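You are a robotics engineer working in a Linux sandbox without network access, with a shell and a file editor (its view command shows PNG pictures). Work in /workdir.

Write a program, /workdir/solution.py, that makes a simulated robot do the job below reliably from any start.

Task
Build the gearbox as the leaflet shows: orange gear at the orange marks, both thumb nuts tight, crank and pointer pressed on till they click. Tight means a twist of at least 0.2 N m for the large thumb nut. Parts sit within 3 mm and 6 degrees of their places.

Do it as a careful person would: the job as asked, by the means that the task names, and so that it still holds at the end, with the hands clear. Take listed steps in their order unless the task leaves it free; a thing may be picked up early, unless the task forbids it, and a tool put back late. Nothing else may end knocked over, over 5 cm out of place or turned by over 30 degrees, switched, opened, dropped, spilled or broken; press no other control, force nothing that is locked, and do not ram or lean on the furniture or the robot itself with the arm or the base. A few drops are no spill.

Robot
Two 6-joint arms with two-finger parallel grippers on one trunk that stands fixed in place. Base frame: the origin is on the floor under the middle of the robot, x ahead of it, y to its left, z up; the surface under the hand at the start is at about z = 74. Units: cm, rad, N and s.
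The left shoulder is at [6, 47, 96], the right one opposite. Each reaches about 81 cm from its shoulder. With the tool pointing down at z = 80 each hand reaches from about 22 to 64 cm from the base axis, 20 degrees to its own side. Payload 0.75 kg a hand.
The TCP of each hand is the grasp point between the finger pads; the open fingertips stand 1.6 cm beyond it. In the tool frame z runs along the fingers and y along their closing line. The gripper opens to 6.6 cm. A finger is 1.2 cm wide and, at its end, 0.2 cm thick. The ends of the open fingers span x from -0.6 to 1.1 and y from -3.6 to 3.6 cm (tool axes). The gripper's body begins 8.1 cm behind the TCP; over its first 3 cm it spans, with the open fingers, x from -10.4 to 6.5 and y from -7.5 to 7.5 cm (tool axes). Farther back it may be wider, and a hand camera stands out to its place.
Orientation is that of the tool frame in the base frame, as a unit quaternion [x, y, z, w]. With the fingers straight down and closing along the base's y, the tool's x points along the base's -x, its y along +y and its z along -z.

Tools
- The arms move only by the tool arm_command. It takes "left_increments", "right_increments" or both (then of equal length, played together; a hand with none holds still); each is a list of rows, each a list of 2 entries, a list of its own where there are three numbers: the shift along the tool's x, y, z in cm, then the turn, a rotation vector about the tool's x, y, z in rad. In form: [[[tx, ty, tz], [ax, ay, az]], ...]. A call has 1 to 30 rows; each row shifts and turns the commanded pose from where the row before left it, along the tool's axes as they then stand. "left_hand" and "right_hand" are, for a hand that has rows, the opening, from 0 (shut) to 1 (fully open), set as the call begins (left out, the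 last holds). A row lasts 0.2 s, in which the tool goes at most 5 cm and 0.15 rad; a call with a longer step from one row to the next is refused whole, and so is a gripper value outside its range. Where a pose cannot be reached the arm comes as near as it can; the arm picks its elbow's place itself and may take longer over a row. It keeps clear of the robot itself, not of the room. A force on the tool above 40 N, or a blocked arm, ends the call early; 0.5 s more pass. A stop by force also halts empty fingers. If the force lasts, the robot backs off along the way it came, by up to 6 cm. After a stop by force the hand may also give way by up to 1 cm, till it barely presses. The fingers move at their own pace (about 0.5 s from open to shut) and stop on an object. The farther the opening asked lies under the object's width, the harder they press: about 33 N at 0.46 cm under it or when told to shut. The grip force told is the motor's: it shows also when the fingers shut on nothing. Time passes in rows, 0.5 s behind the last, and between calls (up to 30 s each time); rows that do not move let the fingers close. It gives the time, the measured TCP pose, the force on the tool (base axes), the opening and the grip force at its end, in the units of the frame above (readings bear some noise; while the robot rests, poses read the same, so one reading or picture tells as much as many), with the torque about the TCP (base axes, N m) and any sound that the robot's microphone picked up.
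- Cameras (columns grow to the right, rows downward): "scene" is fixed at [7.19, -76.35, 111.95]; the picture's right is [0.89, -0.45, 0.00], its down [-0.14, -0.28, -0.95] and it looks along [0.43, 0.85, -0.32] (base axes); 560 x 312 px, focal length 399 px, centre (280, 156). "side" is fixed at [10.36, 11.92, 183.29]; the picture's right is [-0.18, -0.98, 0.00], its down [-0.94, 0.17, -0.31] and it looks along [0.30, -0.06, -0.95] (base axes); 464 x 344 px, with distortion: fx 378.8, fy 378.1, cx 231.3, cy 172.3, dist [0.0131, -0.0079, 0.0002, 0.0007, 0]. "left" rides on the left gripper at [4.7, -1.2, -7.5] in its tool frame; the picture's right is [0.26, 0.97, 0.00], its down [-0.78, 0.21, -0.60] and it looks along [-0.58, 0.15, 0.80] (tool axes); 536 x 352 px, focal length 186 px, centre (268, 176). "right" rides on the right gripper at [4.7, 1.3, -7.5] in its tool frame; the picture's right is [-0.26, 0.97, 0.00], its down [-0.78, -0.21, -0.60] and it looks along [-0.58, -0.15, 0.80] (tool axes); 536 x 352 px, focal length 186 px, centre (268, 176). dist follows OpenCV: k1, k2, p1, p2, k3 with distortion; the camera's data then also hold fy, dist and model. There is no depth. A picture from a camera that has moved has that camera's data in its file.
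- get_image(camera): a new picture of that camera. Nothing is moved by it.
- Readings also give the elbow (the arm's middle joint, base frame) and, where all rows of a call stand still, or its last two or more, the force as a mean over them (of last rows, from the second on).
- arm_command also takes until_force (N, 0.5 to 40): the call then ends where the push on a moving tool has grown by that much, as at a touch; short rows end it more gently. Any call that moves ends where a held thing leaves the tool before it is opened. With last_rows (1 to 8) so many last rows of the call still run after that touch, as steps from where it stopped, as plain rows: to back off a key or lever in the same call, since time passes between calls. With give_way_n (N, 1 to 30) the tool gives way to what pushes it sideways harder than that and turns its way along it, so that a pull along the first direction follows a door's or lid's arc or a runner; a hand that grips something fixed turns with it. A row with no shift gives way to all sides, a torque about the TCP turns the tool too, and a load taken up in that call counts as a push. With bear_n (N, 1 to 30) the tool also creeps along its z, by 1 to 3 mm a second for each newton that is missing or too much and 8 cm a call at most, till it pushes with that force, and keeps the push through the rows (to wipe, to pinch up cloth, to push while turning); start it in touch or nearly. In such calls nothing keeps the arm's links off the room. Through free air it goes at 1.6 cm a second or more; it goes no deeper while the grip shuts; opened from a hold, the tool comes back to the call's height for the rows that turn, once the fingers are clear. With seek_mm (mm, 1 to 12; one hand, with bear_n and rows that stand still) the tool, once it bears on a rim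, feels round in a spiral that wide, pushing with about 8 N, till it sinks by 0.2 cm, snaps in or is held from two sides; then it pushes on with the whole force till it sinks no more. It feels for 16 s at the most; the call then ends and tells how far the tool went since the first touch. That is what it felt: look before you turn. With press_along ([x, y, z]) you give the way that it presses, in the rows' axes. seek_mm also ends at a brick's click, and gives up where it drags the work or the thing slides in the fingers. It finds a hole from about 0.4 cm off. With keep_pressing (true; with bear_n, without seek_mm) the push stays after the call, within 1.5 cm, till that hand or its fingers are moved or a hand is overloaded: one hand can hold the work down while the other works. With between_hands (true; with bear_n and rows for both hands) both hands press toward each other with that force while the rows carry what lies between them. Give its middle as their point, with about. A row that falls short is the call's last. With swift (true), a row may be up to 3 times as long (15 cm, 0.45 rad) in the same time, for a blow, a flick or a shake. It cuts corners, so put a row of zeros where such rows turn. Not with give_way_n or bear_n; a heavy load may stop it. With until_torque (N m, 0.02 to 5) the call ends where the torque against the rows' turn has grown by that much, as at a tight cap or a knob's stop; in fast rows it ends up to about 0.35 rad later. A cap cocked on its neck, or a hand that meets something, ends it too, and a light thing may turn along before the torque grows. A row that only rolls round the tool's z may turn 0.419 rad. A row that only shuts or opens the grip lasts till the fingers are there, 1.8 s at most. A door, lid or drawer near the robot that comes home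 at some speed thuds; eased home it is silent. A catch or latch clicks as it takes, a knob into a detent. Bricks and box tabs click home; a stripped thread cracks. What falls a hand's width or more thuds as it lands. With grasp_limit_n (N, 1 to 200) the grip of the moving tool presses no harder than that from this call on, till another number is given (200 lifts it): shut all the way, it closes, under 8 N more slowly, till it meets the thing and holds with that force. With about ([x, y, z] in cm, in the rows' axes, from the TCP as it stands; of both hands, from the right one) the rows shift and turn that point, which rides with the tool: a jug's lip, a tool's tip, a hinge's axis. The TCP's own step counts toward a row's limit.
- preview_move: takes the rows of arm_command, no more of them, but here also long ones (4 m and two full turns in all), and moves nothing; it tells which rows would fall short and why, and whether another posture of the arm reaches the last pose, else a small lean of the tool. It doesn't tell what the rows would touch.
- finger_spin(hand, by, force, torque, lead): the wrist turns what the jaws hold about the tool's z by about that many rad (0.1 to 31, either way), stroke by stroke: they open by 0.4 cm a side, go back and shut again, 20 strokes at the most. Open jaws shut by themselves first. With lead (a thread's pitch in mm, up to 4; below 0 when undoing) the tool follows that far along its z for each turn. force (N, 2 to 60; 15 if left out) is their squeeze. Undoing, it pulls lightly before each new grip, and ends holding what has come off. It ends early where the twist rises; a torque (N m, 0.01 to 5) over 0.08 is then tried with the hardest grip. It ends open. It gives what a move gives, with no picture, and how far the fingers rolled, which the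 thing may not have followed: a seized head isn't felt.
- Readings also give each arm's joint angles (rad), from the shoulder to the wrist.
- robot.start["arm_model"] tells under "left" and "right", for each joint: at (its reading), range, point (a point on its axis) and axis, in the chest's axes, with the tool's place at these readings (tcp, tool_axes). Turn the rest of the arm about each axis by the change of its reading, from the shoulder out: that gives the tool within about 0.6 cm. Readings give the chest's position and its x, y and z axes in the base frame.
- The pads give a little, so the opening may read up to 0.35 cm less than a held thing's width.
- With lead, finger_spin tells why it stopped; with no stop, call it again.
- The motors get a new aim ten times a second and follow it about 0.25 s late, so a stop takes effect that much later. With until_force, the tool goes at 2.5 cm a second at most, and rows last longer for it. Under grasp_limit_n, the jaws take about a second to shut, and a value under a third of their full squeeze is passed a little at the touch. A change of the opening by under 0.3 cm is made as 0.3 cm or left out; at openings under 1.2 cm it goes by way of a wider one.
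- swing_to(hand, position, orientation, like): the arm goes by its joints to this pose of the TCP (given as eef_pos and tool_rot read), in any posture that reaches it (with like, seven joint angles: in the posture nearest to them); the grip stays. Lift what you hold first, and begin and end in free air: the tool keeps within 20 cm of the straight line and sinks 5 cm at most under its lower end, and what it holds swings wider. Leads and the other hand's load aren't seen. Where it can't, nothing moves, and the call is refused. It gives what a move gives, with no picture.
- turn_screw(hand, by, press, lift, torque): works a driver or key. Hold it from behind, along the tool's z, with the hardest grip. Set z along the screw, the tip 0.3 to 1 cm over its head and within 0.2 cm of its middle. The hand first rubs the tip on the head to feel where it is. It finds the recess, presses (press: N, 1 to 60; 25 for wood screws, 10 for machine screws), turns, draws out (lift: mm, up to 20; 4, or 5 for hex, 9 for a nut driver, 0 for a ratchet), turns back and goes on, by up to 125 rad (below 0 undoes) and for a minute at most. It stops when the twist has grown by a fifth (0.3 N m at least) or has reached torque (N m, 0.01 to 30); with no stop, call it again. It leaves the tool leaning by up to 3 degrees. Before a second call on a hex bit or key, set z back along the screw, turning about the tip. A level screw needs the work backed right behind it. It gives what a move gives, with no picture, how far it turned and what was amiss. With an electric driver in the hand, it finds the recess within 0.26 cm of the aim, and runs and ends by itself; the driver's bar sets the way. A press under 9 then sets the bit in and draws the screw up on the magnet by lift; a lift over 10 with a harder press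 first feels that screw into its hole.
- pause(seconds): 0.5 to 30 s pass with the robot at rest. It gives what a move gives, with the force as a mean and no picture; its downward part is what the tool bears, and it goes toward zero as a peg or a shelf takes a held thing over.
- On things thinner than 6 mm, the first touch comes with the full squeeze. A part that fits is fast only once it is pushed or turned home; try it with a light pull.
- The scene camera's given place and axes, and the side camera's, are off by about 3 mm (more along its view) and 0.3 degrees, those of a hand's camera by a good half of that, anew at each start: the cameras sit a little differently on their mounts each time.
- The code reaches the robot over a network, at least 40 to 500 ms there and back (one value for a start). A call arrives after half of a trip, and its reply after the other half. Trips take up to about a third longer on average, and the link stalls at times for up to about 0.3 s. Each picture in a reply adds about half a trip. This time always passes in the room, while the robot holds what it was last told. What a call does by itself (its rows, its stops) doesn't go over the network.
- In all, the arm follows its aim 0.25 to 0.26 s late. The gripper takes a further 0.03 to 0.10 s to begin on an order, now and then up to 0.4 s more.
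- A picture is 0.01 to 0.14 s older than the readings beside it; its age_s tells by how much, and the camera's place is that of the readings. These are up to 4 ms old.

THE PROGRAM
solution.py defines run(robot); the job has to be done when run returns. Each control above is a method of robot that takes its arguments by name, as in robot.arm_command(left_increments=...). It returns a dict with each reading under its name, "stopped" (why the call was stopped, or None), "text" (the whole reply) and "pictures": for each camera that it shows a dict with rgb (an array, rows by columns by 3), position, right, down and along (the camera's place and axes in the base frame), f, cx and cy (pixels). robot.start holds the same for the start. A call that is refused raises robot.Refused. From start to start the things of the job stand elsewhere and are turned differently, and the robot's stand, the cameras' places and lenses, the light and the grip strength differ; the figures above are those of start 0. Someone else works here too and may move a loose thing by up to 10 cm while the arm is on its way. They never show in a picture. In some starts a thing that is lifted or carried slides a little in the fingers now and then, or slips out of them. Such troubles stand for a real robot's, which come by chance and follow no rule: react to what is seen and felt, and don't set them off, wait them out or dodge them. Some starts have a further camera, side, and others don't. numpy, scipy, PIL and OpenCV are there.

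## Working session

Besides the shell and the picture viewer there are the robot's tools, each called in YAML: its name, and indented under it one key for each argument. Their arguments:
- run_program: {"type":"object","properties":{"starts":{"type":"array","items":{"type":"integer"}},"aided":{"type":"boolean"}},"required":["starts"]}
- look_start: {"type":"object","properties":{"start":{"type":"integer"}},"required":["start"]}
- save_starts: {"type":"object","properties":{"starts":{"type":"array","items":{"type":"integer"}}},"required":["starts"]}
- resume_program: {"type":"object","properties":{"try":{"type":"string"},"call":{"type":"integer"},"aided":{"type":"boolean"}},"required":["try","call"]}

Start 0 reads:
time: 0.0
left_eef_pos: [34.27, 8.43, 102.29]
left_tool_rot: [0.003, 1.0, 0.01, -0.007]
left_wrist_force: [0.2, 0.3, -0.2]
left_torque: [-0.01, -0.01, 0.01]
left_opening: 6.6
left_grasp_force: 0.0
left_joint angles: [0.939, 0.447, 0.0, 1.066, 0.0, 1.653, 0.932]
left_elbow: [16.79, 32.2, 120.5]
right_eef_pos: [38.82, -28.29, 106.13]
right_tool_rot: [-0.002, 1.0, -0.005, -0.009]
right_wrist_force: [-0.4, 0.2, 0.7]
right_torque: [0.0, -0.02, 0.0]
right_opening: 6.6
right_grasp_force: 0.0
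right_joint angles: [0.518, 0.075, 0.0, 1.473, 0.0, 1.614, 0.515]
right_elbow: [13.1, -42.88, 125.52]
chest position: [0.01, 0.02, 96.01]
chest axes: [[1.0, 0.0, 0.0], [0.0, 1.0, 0.0], [0.0, 0.0, 1.0]]
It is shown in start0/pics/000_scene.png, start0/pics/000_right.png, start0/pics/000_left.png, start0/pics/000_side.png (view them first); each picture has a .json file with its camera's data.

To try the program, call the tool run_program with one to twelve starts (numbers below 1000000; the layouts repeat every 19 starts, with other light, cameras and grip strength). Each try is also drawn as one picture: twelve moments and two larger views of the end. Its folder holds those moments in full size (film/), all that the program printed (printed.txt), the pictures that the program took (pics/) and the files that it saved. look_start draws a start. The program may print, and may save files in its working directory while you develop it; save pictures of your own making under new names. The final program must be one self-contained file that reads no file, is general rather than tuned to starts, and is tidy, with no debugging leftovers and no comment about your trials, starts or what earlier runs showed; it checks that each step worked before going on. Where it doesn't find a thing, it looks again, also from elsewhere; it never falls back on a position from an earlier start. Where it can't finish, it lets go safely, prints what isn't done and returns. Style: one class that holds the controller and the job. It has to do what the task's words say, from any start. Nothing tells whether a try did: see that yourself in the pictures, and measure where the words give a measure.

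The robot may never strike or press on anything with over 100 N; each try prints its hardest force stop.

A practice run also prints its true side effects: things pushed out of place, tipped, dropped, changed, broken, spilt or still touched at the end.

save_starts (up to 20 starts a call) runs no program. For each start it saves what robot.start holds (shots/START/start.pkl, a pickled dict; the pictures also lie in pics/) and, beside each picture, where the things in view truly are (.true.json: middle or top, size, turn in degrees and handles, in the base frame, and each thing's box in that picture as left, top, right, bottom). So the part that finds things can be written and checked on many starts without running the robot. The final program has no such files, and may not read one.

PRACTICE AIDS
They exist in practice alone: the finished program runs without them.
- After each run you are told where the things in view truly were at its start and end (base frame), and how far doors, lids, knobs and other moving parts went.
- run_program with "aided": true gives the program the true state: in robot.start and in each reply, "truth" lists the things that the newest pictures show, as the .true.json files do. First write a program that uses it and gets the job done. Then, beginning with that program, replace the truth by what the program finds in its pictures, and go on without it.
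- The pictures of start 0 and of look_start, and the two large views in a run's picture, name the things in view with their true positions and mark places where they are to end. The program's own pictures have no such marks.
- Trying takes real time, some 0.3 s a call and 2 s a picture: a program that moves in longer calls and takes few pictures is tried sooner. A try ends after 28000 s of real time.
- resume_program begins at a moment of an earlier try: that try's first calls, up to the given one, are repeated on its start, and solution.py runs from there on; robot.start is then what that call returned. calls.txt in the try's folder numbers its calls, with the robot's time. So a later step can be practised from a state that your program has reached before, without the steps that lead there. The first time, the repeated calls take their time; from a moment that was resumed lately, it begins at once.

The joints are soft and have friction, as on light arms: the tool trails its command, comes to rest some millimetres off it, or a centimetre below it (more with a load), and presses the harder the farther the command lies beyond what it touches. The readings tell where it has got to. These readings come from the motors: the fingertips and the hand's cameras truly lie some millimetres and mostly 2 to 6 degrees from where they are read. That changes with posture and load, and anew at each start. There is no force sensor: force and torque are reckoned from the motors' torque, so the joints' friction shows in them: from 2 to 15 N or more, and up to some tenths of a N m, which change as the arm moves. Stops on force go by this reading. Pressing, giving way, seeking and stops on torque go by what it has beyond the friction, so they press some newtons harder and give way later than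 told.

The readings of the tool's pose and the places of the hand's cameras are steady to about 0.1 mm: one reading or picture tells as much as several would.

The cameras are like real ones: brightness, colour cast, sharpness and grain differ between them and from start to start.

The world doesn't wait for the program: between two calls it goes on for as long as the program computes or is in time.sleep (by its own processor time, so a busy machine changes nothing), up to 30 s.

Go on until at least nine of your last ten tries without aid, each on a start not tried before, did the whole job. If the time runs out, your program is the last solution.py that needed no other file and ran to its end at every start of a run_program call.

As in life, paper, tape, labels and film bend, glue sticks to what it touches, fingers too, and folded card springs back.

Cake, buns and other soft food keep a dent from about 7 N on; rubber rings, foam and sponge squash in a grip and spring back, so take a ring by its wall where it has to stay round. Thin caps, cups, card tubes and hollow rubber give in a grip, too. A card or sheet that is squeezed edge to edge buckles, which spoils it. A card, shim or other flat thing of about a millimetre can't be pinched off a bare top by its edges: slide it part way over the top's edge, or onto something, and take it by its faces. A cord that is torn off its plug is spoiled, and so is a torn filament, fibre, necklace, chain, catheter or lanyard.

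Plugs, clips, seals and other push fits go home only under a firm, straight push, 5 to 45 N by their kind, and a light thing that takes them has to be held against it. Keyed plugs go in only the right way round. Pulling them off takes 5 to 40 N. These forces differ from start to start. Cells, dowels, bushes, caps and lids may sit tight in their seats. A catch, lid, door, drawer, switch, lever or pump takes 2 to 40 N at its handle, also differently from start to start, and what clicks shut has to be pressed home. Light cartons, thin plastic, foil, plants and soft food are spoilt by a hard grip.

```bash
cd /workdir; ls -laR . | head -100; cat start0/pics/*.json
```

```text
.:
total 16
drwxr-xr-x  4 agent agent 4096 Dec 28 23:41 .
drwxr-xr-x 22 root  root  4096 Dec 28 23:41 ..
drwxr-xr-x  2 agent agent 4096 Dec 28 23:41 pics
drwxr-xr-x  3 agent agent 4096 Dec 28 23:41 start0

./pics:
total 8
drwxr-xr-x 2 agent agent 4096 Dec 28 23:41 .
drwxr-xr-x 4 agent agent 4096 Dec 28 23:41 ..

./start0:
total 12
drwxr-xr-x 3 agent agent 4096 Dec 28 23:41 .
drwxr-xr-x 4 agent agent 4096 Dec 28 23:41 ..
drwxr-xr-x 2 agent agent 4096 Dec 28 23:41 pics

./start0/pics:
total 1172
drwxr-xr-x 2 agent agent   4096 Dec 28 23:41 .
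drwxr-xr-x 3 agent agent   4096 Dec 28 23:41 ..
-rw-r--r-- 1 agent agent    192 Jan  1  1970 000_left.json
-rw-r--r-- 1 agent agent 294845 Jan  1  1970 000_left.png
-rw-r--r-- 1 agent agent    197 Jan  1  1970 000_right.json
-rw-r--r-- 1 agent agent 272052 Jan  1  1970 000_right.png
-rw-r--r-- 1 agent agent    195 Jan  1  1970 000_scene.json
-rw-r--r-- 1 agent agent 340313 Jan  1  1970 000_scene.png
-rw-r--r-- 1 agent agent    275 Jan  1  1970 000_side.json
-rw-r--r-- 1 agent agent 259176 Jan  1  1970 000_side.png
{"position": [29.69, 7.12, 109.74], "right": [-0.2516, 0.9676, 0.0213], "down": [0.7843, 0.191, 0.5902], "along": [0.567, 0.1652, -0.807], "f": 185.8, "cx": 268.0, "cy": 176.0, "age_s": 0.024}{"position": [34.22, -26.93, 113.79], "right": [0.2518, 0.9677, -0.0149], "down": [0.787, -0.1958, 0.5852], "along": [0.5634, -0.1591, -0.8107], "f": 185.8, "cx": 268.0, "cy": 176.0, "age_s": 0.03}{"position": [7.19, -76.35, 111.95], "right": [0.8918, -0.4525, 0.0], "down": [-0.1431, -0.2821, -0.9487], "along": [0.4293, 0.846, -0.3163], "f": 398.9, "cx": 280.0, "cy": 156.0, "age_s": 0.042}{"position": [10.36, 11.92, 183.29], "right": [-0.1803, -0.9836, 0.0], "down": [-0.9362, 0.1716, -0.3067], "along": [0.3016, -0.0553, -0.9518], "f": 378.8, "cx": 231.3, "cy": 172.3, "fy": 378.1, "dist": [0.0131, -0.0079, 0.0002, 0.0007, 0], "model": "radial", "age_s": 0.031}
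```

View /workdir/start0/pics/000_scene.png

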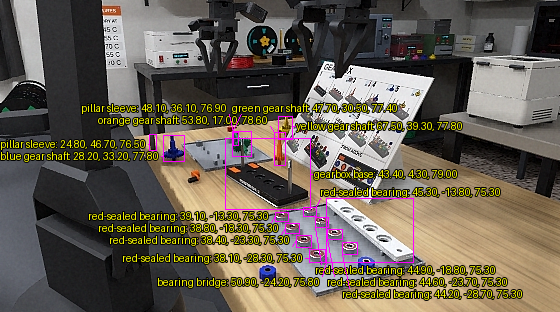

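View /workdir/start0/pics/000_right.png

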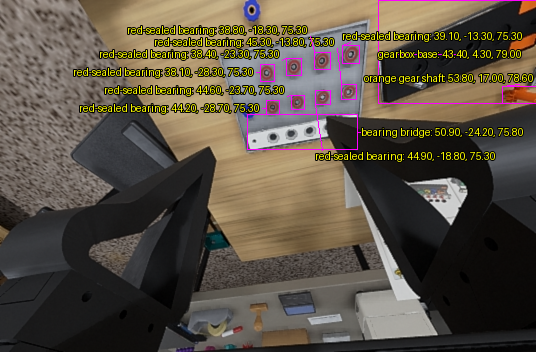

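View /workdir/start0/pics/000_left.png

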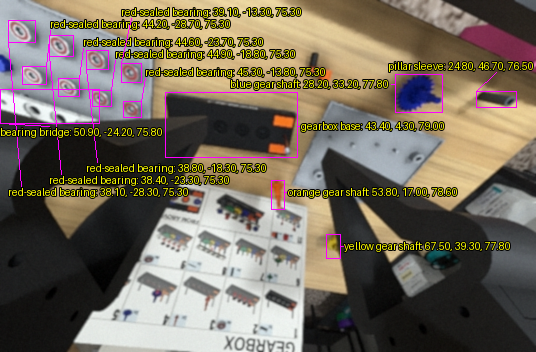

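View /workdir/start0/pics/000_side.png

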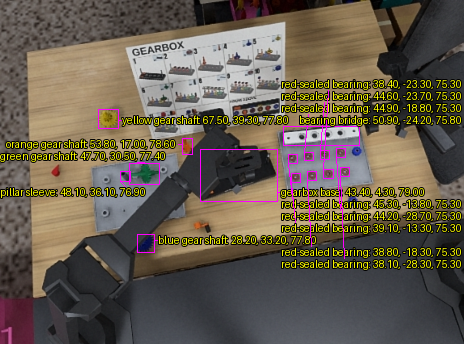

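save_starts:
  starts: [0,1,2,3,4,5,6,7,8,9,10,11,12,13,14,15,16,17,18]

```text
shots/0: start.pkl, pics/000_scene.true.json, pics/000_right.true.json, pics/000_left.true.json, pics/000_side.true.json
shots/1: start.pkl, pics/000_scene.true.json, pics/000_right.true.json, pics/000_left.true.json, pics/000_side.true.json
shots/2: start.pkl, pics/000_scene.true.json, pics/000_right.true.json, pics/000_left.true.json, pics/000_side.true.json
shots/3: start.pkl, pics/000_scene.true.json, pics/000_right.true.json, pics/000_left.true.json, pics/000_side.true.json
shots/4: start.pkl, pics/000_scene.true.json, pics/000_right.true.json, pics/000_left.true.json, pics/000_side.true.json
shots/5: start.pkl, pics/000_scene.true.json, pics/000_right.true.json, pics/000_left.true.json, pics/000_side.true.json
shots/6: start.pkl, pics/000_scene.true.json, pics/000_right.true.json, pics/000_left.true.json, pics/000_side.true.json
shots/7: start.pkl, pics/000_scene.true.json, pics/000_right.true.json, pics/000_left.true.json, pics/000_side.true.json
shots/8: start.pkl, pics/000_scene.true.json, pics/000_right.true.json, pics/000_left.true.json, pics/000_side.true.json
shots/9: start.pkl, pics/000_scene.true.json, pics/000_right.true.json, pics/000_left.true.json, pics/000_side.true.json
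shots/10: start.pkl, pics/000_scene.true.json, pics/000_right.true.json, pics/000_left.true.json, pics/000_side.true.json
shots/11: start.pkl, pics/000_scene.true.json, pics/000_right.true.json, pics/000_left.true.json, pics/000_side.true.json
shots/12: start.pkl, pics/000_scene.true.json, pics/000_right.true.json, pics/000_left.true.json, pics/000_side.true.json
shots/13: start.pkl, pics/000_scene.true.json, pics/000_right.true.json, pics/000_left.true.json, pics/000_side.true.json
shots/14: start.pkl, pics/000_scene.true.json, pics/000_right.true.json, pics/000_left.true.json, pics/000_side.true.json
shots/15: start.pkl, pics/000_scene.true.json, pics/000_right.true.json, pics/000_left.true.json, pics/000_side.true.json
shots/16: start.pkl, pics/000_scene.true.json, pics/000_right.true.json, pics/000_left.true.json, pics/000_side.true.json
shots/17: start.pkl, pics/000_scene.true.json, pics/000_right.true.json, pics/000_left.true.json, pics/000_side.true.json
shots/18: start.pkl, pics/000_scene.true.json, pics/000_right.true.json, pics/000_left.true.json, pics/000_side.true.json
```

```bash
cd /workdir; nproc; free -g; python3 -c "
import sys; print(sys.version)
import numpy, scipy, cv2, PIL
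print(numpy.__version__, scipy.__version__, cv2.__version__, PIL.__version__)"; pip list 2>/dev/null | head -60
```

```text
2
               total        used        free      shared  buff/cache   available
Mem:               3           0           3           0           0           3
Swap:              0           0           0
3.13.15 (main, Aug  5 2026, 12:25:43) [GCC 15.3.0]
2.3.5 1.16.1 4.12.0 12.3.0
```

```bash
cd /workdir; ls -la shots/0 shots/0/pics; cat shots/0/pics/000_side.true.json; echo; cat shots/0/pics/000_scene.true.json; python3 -c "
import pickle
s=pickle.load(open('shots/0/start.pkl','rb'))
for k,v in s.items():
    if k=='pictures':
        for c,p in v.items(): print(c,{a:(b.shape if a=='rgb' else b) for a,b in p.items()})
    else: print(k,v)
"
```

```text
shots/0:
total 2104
drwxr-xr-x  3 agent agent    4096 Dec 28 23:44 .
drwxr-xr-x 21 agent agent    4096 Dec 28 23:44 ..
drwxr-xr-x  2 agent agent    4096 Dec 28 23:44 pics
-rw-r--r--  1 agent agent 2140172 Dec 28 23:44 start.pkl

shots/0/pics:
total 1120
drwxr-xr-x 2 agent agent   4096 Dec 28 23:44 .
drwxr-xr-x 3 agent agent   4096 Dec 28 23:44 ..
-rw-r--r-- 1 agent agent    192 Jan  1  1970 000_left.json
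-rw-r--r-- 1 agent agent 277575 Jan  1  1970 000_left.png
-rw-r--r-- 1 agent agent   2624 Jan  1  1970 000_left.true.json
-rw-r--r-- 1 agent agent    197 Jan  1  1970 000_right.json
-rw-r--r-- 1 agent agent 256308 Jan  1  1970 000_right.png
-rw-r--r-- 1 agent agent   2553 Jan  1  1970 000_right.true.json
-rw-r--r-- 1 agent agent    195 Jan  1  1970 000_scene.json
-rw-r--r-- 1 agent agent 324960 Jan  1  1970 000_scene.png
-rw-r--r-- 1 agent agent   2713 Jan  1  1970 000_scene.true.json
-rw-r--r-- 1 agent agent    275 Jan  1  1970 000_side.json
-rw-r--r-- 1 agent agent 241577 Jan  1  1970 000_side.png
-rw-r--r-- 1 agent agent   2683 Jan  1  1970 000_side.true.json
{"time_s": 0.0, "things": [{"name": "gearbox base", "centre": [43.4, 4.3, 79.0], "size": [24.0, 9.0, 9.9], "yaw": -82.0, "tilt": 0, "foot_top_z": [74.0, 83.9], "box": [200, 149, 277, 201]}, {"name": "orange gear shaft", "centre": [53.8, 17.0, 78.6], "size": [2.9, 2.8, 9.3], "yaw": -172.0, "tilt": 0, "foot_top_z": [74.0, 83.3], "box": [182, 138, 192, 154]}, {"name": "blue gear shaft", "centre": [28.2, 33.2, 77.8], "size": [5.9, 5.9, 7.7], "yaw": 149.0, "tilt": 0, "foot_top_z": [74.0, 81.7], "box": [137, 234, 154, 252]}, {"name": "yellow gear shaft", "centre": [67.5, 39.3, 77.8], "size": [5.9, 5.9, 7.7], "yaw": -1.0, "tilt": 0, "foot_top_z": [74.0, 81.7], "box": [98, 109, 118, 128]}, {"name": "green gear shaft", "centre": [47.7, 30.5, 77.4], "size": [5.9, 5.9, 9.3], "yaw": -33.0, "tilt": 55, "foot_top_z": [71.3, 83.4], "box": [129, 163, 159, 184]}, {"name": "red-sealed bearing", "centre": [45.3, -13.8, 75.3], "size": [2.6, 2.6, 0.8], "yaw": -94.0, "tilt": 0, "foot_top_z": [74.9, 75.7], "box": [288, 154, 297, 163]}, {"name": "red-sealed bearing", "centre": [44.9, -18.8, 75.3], "size": [2.6, 2.6, 0.8], "yaw": -94.0,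 "tilt": 0, "foot_top_z": [74.9, 75.7], "box": [304, 152, 313, 160]}, {"name": "red-sealed bearing", "centre": [44.6, -23.7, 75.3], "size": [2.6, 2.6, 0.8], "yaw": -94.0, "tilt": 0, "foot_top_z": [74.9, 75.7], "box": [320, 150, 329, 159]}, {"name": "red-sealed bearing", "centre": [44.2, -28.7, 75.3], "size": [2.6, 2.6, 0.8], "yaw": -94.0, "tilt": 0, "foot_top_z": [74.9, 75.7], "box": [336, 148, 345, 157]}, {"name": "red-sealed bearing", "centre": [39.1, -13.3, 75.3], "size": [2.6, 2.6, 0.8], "yaw": -94.0, "tilt": 0, "foot_top_z": [74.9, 75.7], "box": [291, 173, 300, 182]}, {"name": "red-sealed bearing", "centre": [38.8, -18.3, 75.3], "size": [2.6, 2.6, 0.8], "yaw": -94.0, "tilt": 0, "foot_top_z": [74.9, 75.7], "box": [307, 171, 316, 180]}, {"name": "red-sealed bearing", "centre": [38.4, -23.3, 75.3], "size": [2.6, 2.6, 0.8], "yaw": -94.0, "tilt": 0, "foot_top_z": [74.9, 75.7], "box": [323, 169, 333, 178]}, {"name": "red-sealed bearing", "centre": [38.1, -28.3, 75.3], "size": [2.6, 2.6, 0.8], "yaw": -94.0, "tilt": 0, "foot_top_z": [74.9, 75.7], "box": [340, 167, 349, 176]}, {"name": "bearing bridge", "centre": [50.9, -24.2, 75.8], "size": [23.2, 3.6, 1.0], "yaw": -94.0, "tilt": 0, "foot_top_z": [75.3, 76.3], "box": [283, 126, 359, 145]}, {"name": "pillar sleeve", "centre": [24.8, 46.7, 76.5], "size": [1.6, 1.6, 5.0], "yaw": 6.0, "tilt": 0, "foot_top_z": [74.0, 79.0]}, {"name": "pillar sleeve", "centre": [48.1, 36.1, 76.9], "size": [1.6, 1.6, 5.0], "yaw": 104.0, "tilt": 0, "foot_top_z": [74.4, 79.4], "box": [120, 171, 130, 181]}]}
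{"time_s": 0.0, "things": [{"name": "gearbox base", "centre": [43.4, 4.3, 79.0], "size": [24.0, 9.0, 9.9], "yaw": -82.0, "tilt": 0, "foot_top_z": [74.0, 83.9], "box": [225, 138, 310, 209]}, {"name": "orange gear shaft", "centre": [53.8, 17.0, 78.6], "size": [2.9, 2.8, 9.3], "yaw": -172.0, "tilt": 0, "foot_top_z": [74.0, 83.3], "box": [274, 132, 285, 165]}, {"name": "blue gear shaft", "centre": [28.2, 33.2, 77.8], "size": [5.9, 5.9, 7.7], "yaw": 149.0, "tilt": 0, "foot_top_z": [74.0, 81.7], "box": [163, 135, 184, 161]}, {"name": "yellow gear shaft", "centre": [67.5, 39.3, 77.8], "size": [5.9, 5.9, 7.7], "yaw": -1.0, "tilt": 0, "foot_top_z": [74.0, 81.7], "box": [278, 116, 292, 139]}, {"name": "green gear shaft", "centre": [47.7, 30.5, 77.4], "size": [5.9, 5.9, 9.3], "yaw": -33.0, "tilt": 55, "foot_top_z": [71.3, 83.4], "box": [232, 131, 251, 156]}, {"name": "red-sealed bearing", "centre": [45.3, -13.8, 75.3], "size": [2.6, 2.6, 0.8], "yaw": -94.0, "tilt": 0, "foot_top_z": [74.9, 75.7], "box": [303, 207, 316, 216]}, {"name": "red-sealed bearing", "centre": [44.9, -18.8, 75.3], "size": [2.6, 2.6, 0.8], "yaw": -94.0, "tilt": 0, "foot_top_z": [74.9, 75.7], "box": [315, 217, 328, 227]}, {"name": "red-sealed bearing", "centre": [44.6, -23.7, 75.3], "size": [2.6, 2.6, 0.8], "yaw": -94.0, "tilt": 0, "foot_top_z": [74.9, 75.7], "box": [327, 229, 342, 239]}, {"name": "red-sealed bearing", "centre": [44.2, -28.7, 75.3], "size": [2.6, 2.6, 0.8], "yaw": -94.0, "tilt": 0, "foot_top_z": [74.9, 75.7], "box": [342, 242, 357, 254]}, {"name": "red-sealed bearing", "centre": [39.1, -13.3, 75.3], "size": [2.6, 2.6, 0.8], "yaw": -94.0, "tilt": 0, "foot_top_z": [74.9, 75.7], "box": [275, 212, 288, 221]}, {"name": "red-sealed bearing", "centre": [38.8, -18.3, 75.3], "size": [2.6, 2.6, 0.8], "yaw":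 -94.0, "tilt": 0, "foot_top_z": [74.9, 75.7], "box": [285, 223, 299, 233]}, {"name": "red-sealed bearing", "centre": [38.4, -23.3, 75.3], "size": [2.6, 2.6, 0.8], "yaw": -94.0, "tilt": 0, "foot_top_z": [74.9, 75.7], "box": [296, 235, 311, 247]}, {"name": "red-sealed bearing", "centre": [38.1, -28.3, 75.3], "size": [2.6, 2.6, 0.8], "yaw": -94.0, "tilt": 0, "foot_top_z": [74.9, 75.7], "box": [309, 249, 325, 262]}, {"name": "bearing bridge", "centre": [50.9, -24.2, 75.8], "size": [23.2, 3.6, 1.0], "yaw": -94.0, "tilt": 0, "foot_top_z": [75.3, 76.3], "box": [326, 198, 413, 262]}, {"name": "pillar sleeve", "centre": [24.8, 46.7, 76.5], "size": [1.6, 1.6, 5.0], "yaw": 6.0, "tilt": 0, "foot_top_z": [74.0, 79.0], "box": [149, 134, 156, 150]}, {"name": "pillar sleeve", "centre": [48.1, 36.1, 76.9], "size": [1.6, 1.6, 5.0], "yaw": 104.0, "tilt": 0, "foot_top_z": [74.4, 79.4], "box": [233, 132, 238, 145]}]}stopped None
text time: 0.0
left_eef_pos: [34.27, 8.43, 102.29]
left_tool_rot: [0.003, 1.0, 0.01, -0.007]
left_wrist_force: [0.2, 0.3, -0.2]
left_torque: [-0.01, -0.01, 0.01]
left_opening: 6.6
left_grasp_force: 0.0
left_joint angles: [0.939, 0.447, 0.0, 1.066, 0.0, 1.653, 0.932]
left_elbow: [16.79, 32.2, 120.5]
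right_eef_pos: [38.82, -28.29, 106.13]
right_tool_rot: [-0.002, 1.0, -0.005, -0.009]
right_wrist_force: [-0.4, 0.2, 0.7]
right_torque: [0.0, -0.02, 0.0]
right_opening: 6.6
right_grasp_force: 0.0
right_joint angles: [0.518, 0.075, 0.0, 1.473, 0.0, 1.614, 0.515]
right_elbow: [13.1, -42.88, 125.52]
chest position: [0.01, 0.02, 96.01]
chest axes: [[1.0, 0.0, 0.0], [0.0, 1.0, 0.0], [0.0, 0.0, 1.0]]
time 0.0
left_eef_pos [34.27, 8.43, 102.29]
left_tool_rot [0.003, 1.0, 0.01, -0.007]
left_wrist_force [0.2, 0.3, -0.2]
left_torque [-0.01, -0.01, 0.01]
left_opening 6.6
left_grasp_force 0.0
left_joint angles [0.939, 0.447, 0.0, 1.066, 0.0, 1.653, 0.932]
left_elbow [16.79, 32.2, 120.5]
right_eef_pos [38.82, -28.29, 106.13]
right_tool_rot [-0.002, 1.0, -0.005, -0.009]
right_wrist_force [-0.4, 0.2, 0.7]
right_torque [0.0, -0.02, 0.0]
right_opening 6.6
right_grasp_force 0.0
right_joint angles [0.518, 0.075, 0.0, 1.473, 0.0, 1.614, 0.515]
right_elbow [13.1, -42.88, 125.52]
chest position [0.01, 0.02, 96.01]
chest axes [[1.0, 0.0, 0.0], [0.0, 1.0, 0.0], [0.0, 0.0, 1.0]]
scene {'position': array([  7.19, -76.35, 111.95]), 'right': array([ 0.8918, -0.4525,  0.    ]), 'down': array([-0.1431, -0.2821, -0.9487]), 'along': array([ 0.4293,  0.846 , -0.3163]), 'f': 398.9, 'cx': 280.0, 'cy': 156.0, 'age_s': 0.042, 'rgb': (312, 560, 3)}
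right {'position': array([ 34.22, -26.93, 113.79]), 'right': array([ 0.2518,  0.9677, -0.0149]), 'down': array([ 0.787 , -0.1958,  0.5852]), 'along': array([ 0.5634, -0.1591, -0.8107]), 'f': 185.8, 'cx': 268.0, 'cy': 176.0, 'age_s': 0.03, 'rgb': (352, 536, 3)}
left {'position': array([ 29.69,   7.12, 109.74]), 'right': array([-0.2516,  0.9676,  0.0213]), 'down': array([0.7843, 0.191 , 0.5902]), 'along': array([ 0.567 ,  0.1652, -0.807 ]), 'f': 185.8, 'cx': 268.0, 'cy': 176.0, 'age_s': 0.024, 'rgb': (352, 536, 3)}
side {'position': array([ 10.36,  11.92, 183.29]), 'right': array([-0.1803, -0.9836,  0.    ]), 'down': array([-0.9362,  0.1716, -0.3067]), 'along': array([ 0.3016, -0.0553, -0.9518]), 'f': 378.8, 'cx': 231.3, 'cy': 172.3, 'fy': 378.1, 'dist': array([ 0.0131, -0.0079,  0.0002,  0.0007,  0.    ]), 'model': 'radial', 'age_s': 0.031, 'rgb': (344, 464, 3)}
arm_model {'left': {'at': [0.93811, 0.44646, 0.0, 1.0657, 0.00052, 1.653, 0.93183], 'range': [[-3.05433, 3.05433], [-1.81514, 1.22173], [0.0, 0.0], [0.03491, 3.10669], [-3.05433, 3.05433], [-1.8326, 2.19911], [-3.05433, 3.05433]], 'point': [[6.0, 47.0, -4.81], [6.0, 47.0, 0.0], [6.0, 47.0, 0.0], [16.83, 32.22, 24.49], [28.64, 16.12, 25.66], [34.54, 8.07, 26.25], [34.39, 8.27, 15.78]], 'axis': [[0.0, 0.0, -1.0], [0.8065, 0.5913, 0.0], [0.0, 0.0, 0.0], [0.8065, 0.5913, 0.0], [-0.5903, 0.8051, -0.0586], [0.8065, 0.5913, -0.0006], [0.0144, -0.0187, 0.9997]], 'slides': [False, False, False, False, False, False, False], 'tcp': [34.26, 8.44, 6.28], 'tool_axes': [[-0.9999, 0.0055, 0.0137], [0.0058, 0.9998, 0.0186], [-0.0136, 0.0187, -0.9997]]}, 'right': {'at': [0.51836, 0.07557, 0.0, 1.47358, 0.0, 1.61408, 0.5147], 'range': [[-3.05433, 3.05433], [-1.81514, 1.22173], [0.0, 0.0], [0.03491, 3.10669], [-3.05433, 3.05433], [-1.8326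, 2.19911], [-3.05433, 3.05433]], 'point': [[6.0, -47.0, -4.8], [6.0, -47.0, 0.0], [6.0, -47.0, 0.0], [13.13, -42.93, 29.46], [30.49, -33.03, 29.9], [39.18, -28.07, 30.11], [38.98, -28.18, 19.64]], 'axis': [[0.0, 0.0, 1.0], [-0.4955, 0.8686, 0.0], [0.0, 0.0, 0.0], [-0.4955, 0.8686, 0.0], [0.8684, 0.4954, 0.0217], [-0.4955, 0.8686, 0.0], [-0.0188, -0.0107, -0.9998]], 'slides': [False, False, False, False, False, False, False], 'tcp': [38.81, -28.29, 10.14], 'tool_axes': [[-0.9998, -0.0029, 0.018], [-0.0031, 0.9999, -0.0107], [-0.018, -0.0107, -0.9998]]}}
```

```bash
cd /workdir; mkdir -p view tools; cat > tools/up.py <<'E'
import sys,cv2
# up.py src dst scale [x0 y0 x1 y1]
im=cv2.imread(sys.argv[1]); s=float(sys.argv[3])
if len(sys.argv)>4:
    x0,y0,x1,y1=map(int,sys.argv[4:8]); im=im[y0:y1,x0:x1]
cv2.imwrite(sys.argv[2],cv2.resize(im,None,fx=s,fy=s,interpolation=cv2.INTER_CUBIC))
E
for c in scene side left right; do python3 tools/up.py shots/0/pics/000_$c.png view/s0_$c.png 3; done
```

```text
(no output)
```

View /workdir/view/s0_scene.png

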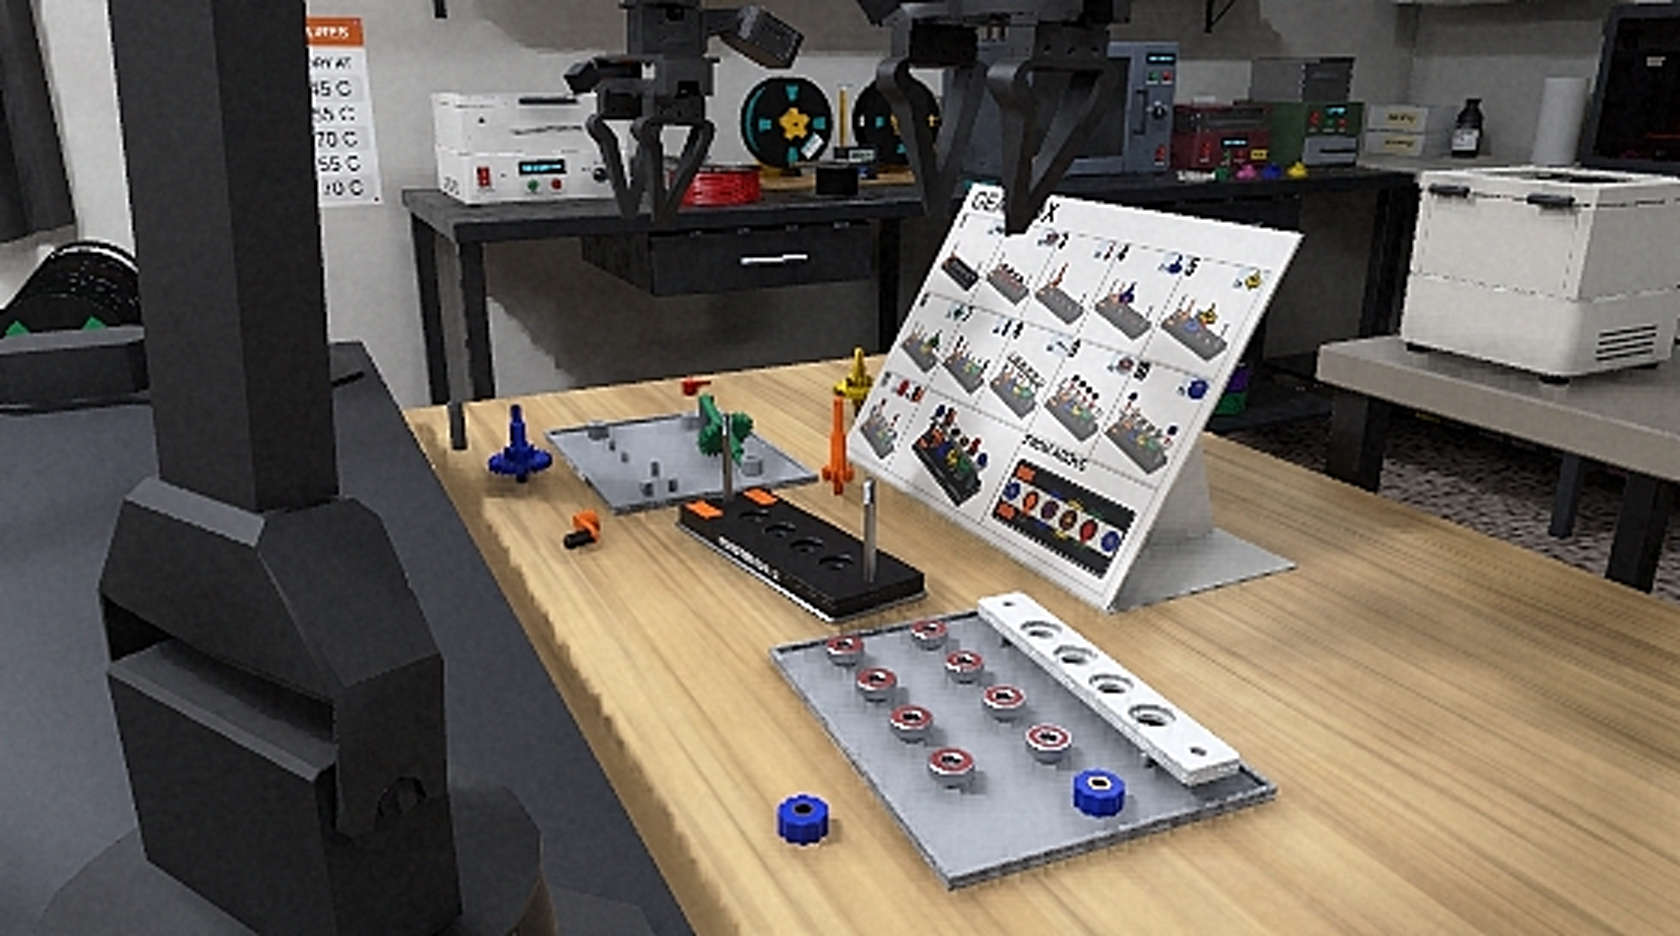

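View /workdir/view/s0_side.png

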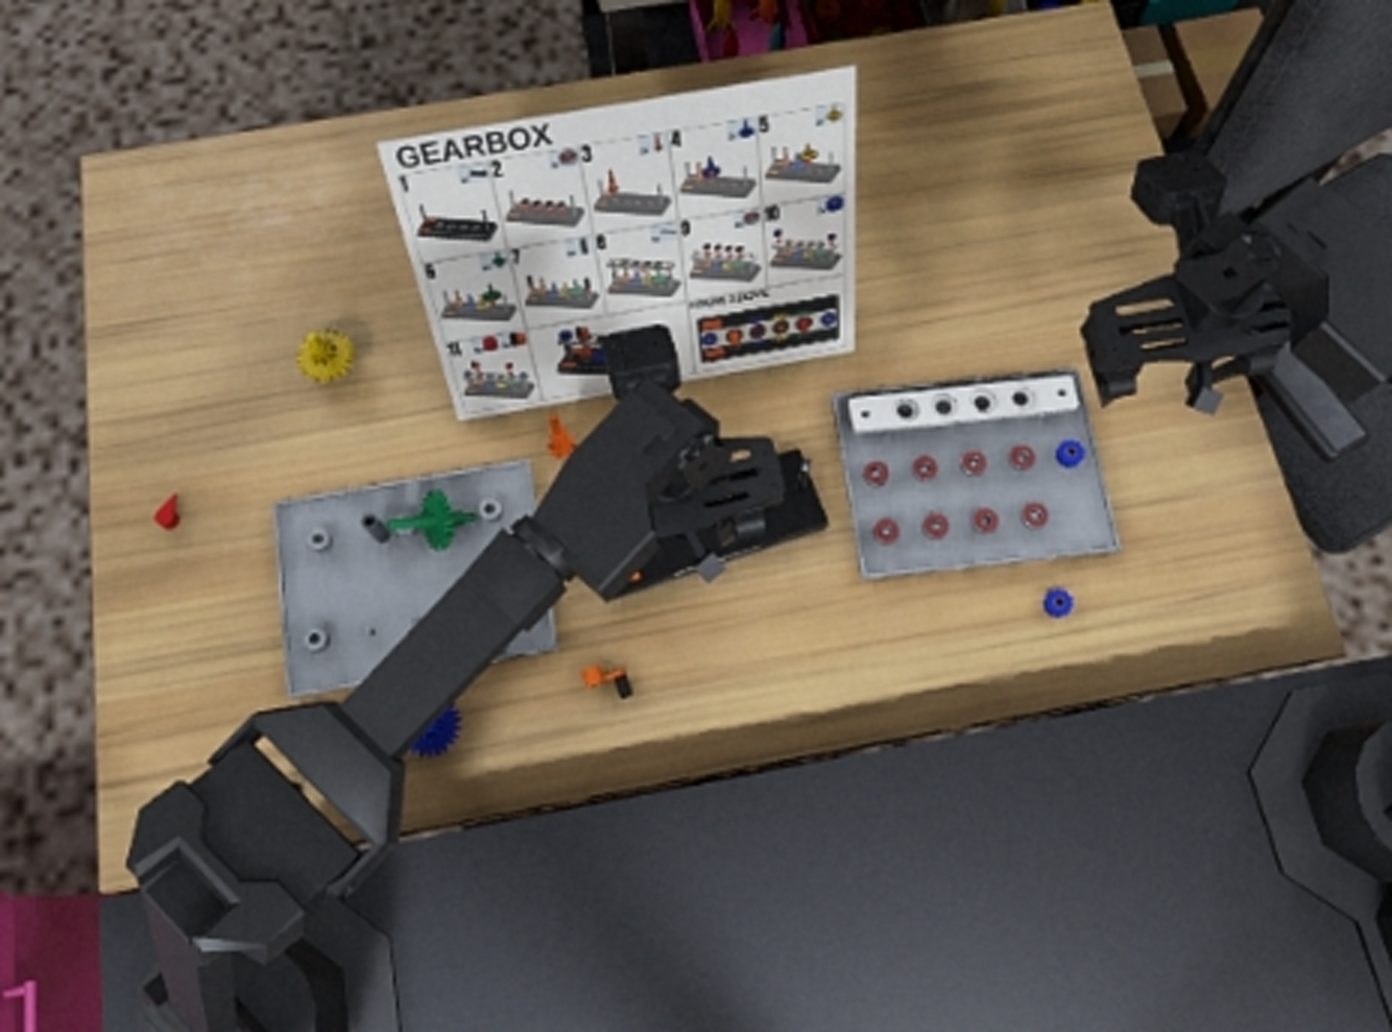

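View /workdir/view/s0_left.png

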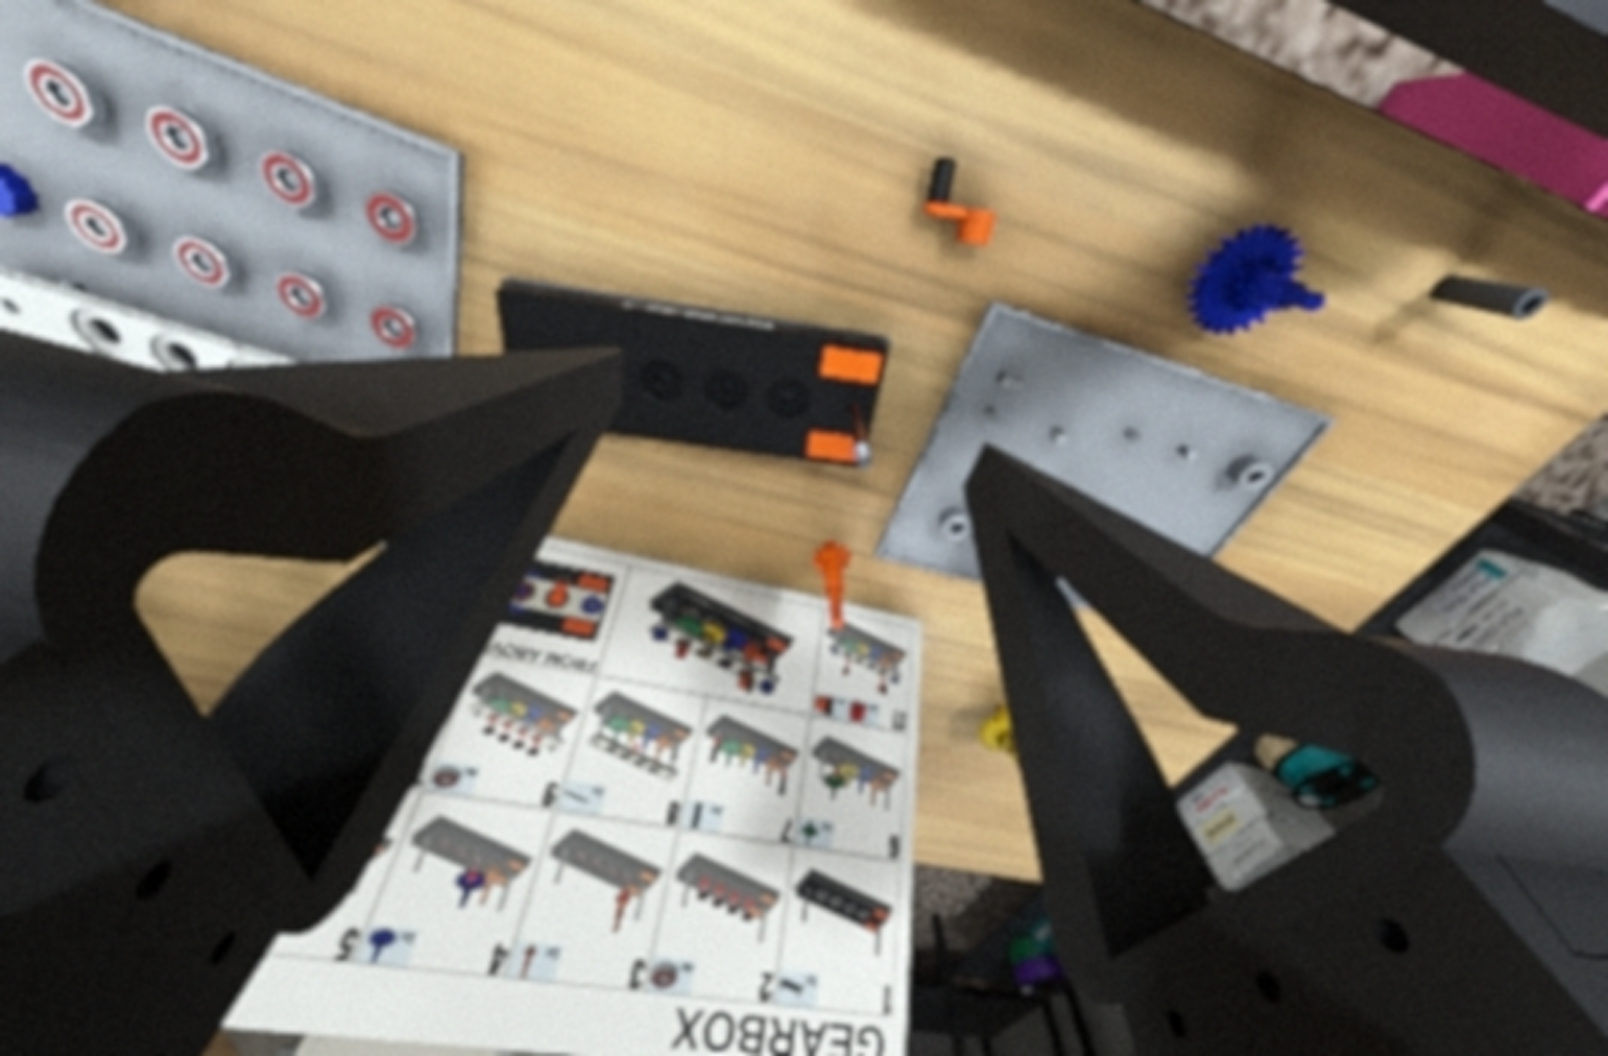

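View /workdir/view/s0_right.png

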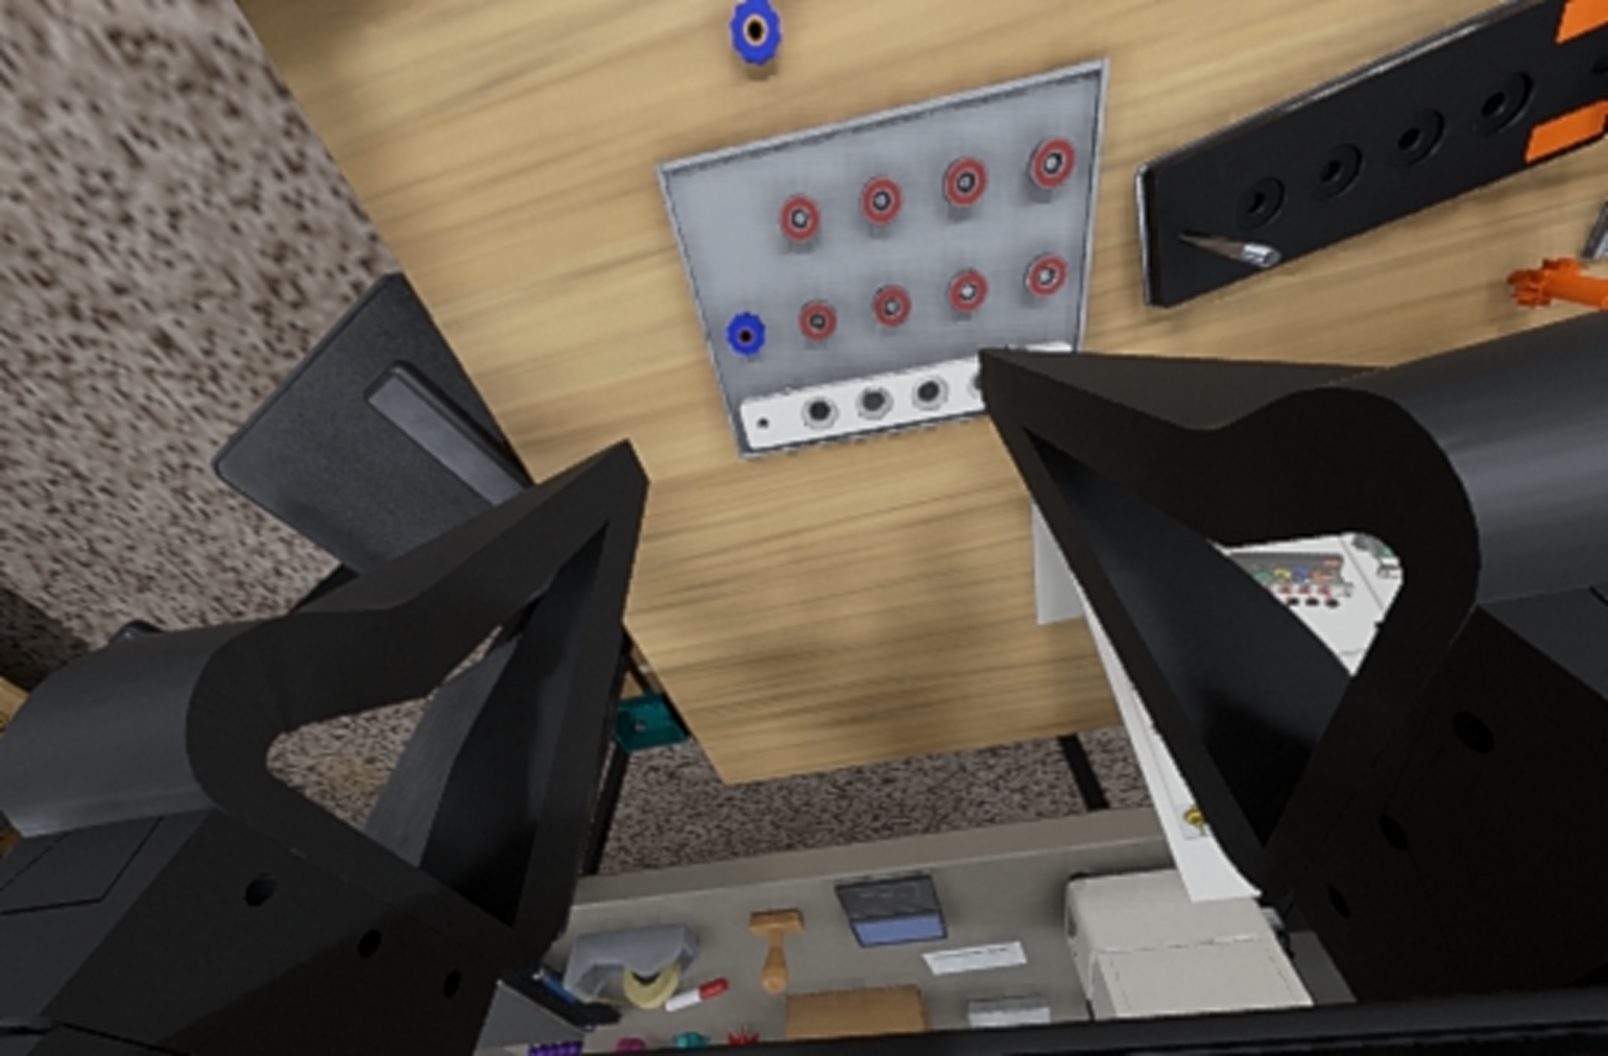

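```bash
cd /workdir; cat > tools/sheet.py <<'E'
import cv2,numpy as np,sys
def sheet(files,cols,scale=1,labels=None):
    ims=[cv2.imread(f) if isinstance(f,str) else f for f in files]
    ims=[cv2.resize(i,None,fx=scale,fy=scale,interpolation=cv2.INTER_CUBIC) for i in ims]
    h=max(i.shape[0] for i in ims); w=max(i.shape[1] for i in ims)
    rows=(len(ims)+cols-1)//cols
    out=np.zeros((rows*h,cols*w,3),np.uint8)
    for k,i in enumerate(ims):
        r,c=divmod(k,cols); out[r*h:r*h+i.shape[0],c*w:c*w+i.shape[1]]=i
        if labels: cv2.putText(out,str(labels[k]),(c*w+5,r*h+20),0,0.6,(0,255,255),2)
    return out
E
python3 - <<'E'
import sys; sys.path.insert(0,'tools')
from sheet import *
for n,rng in enumerate([range(1,7),range(7,13),range(13,19)]):
    cv2.imwrite(f'view/side{n}.png',sheet([f'shots/{s}/pics/000_side.png' for s in rng],3,1.4,list(rng)))
    cv2.imwrite(f'view/scene{n}.png',sheet([f'shots/{s}/pics/000_scene.png' for s in rng],2,1.6,list(rng)))
E
```

```text
(no output)
```

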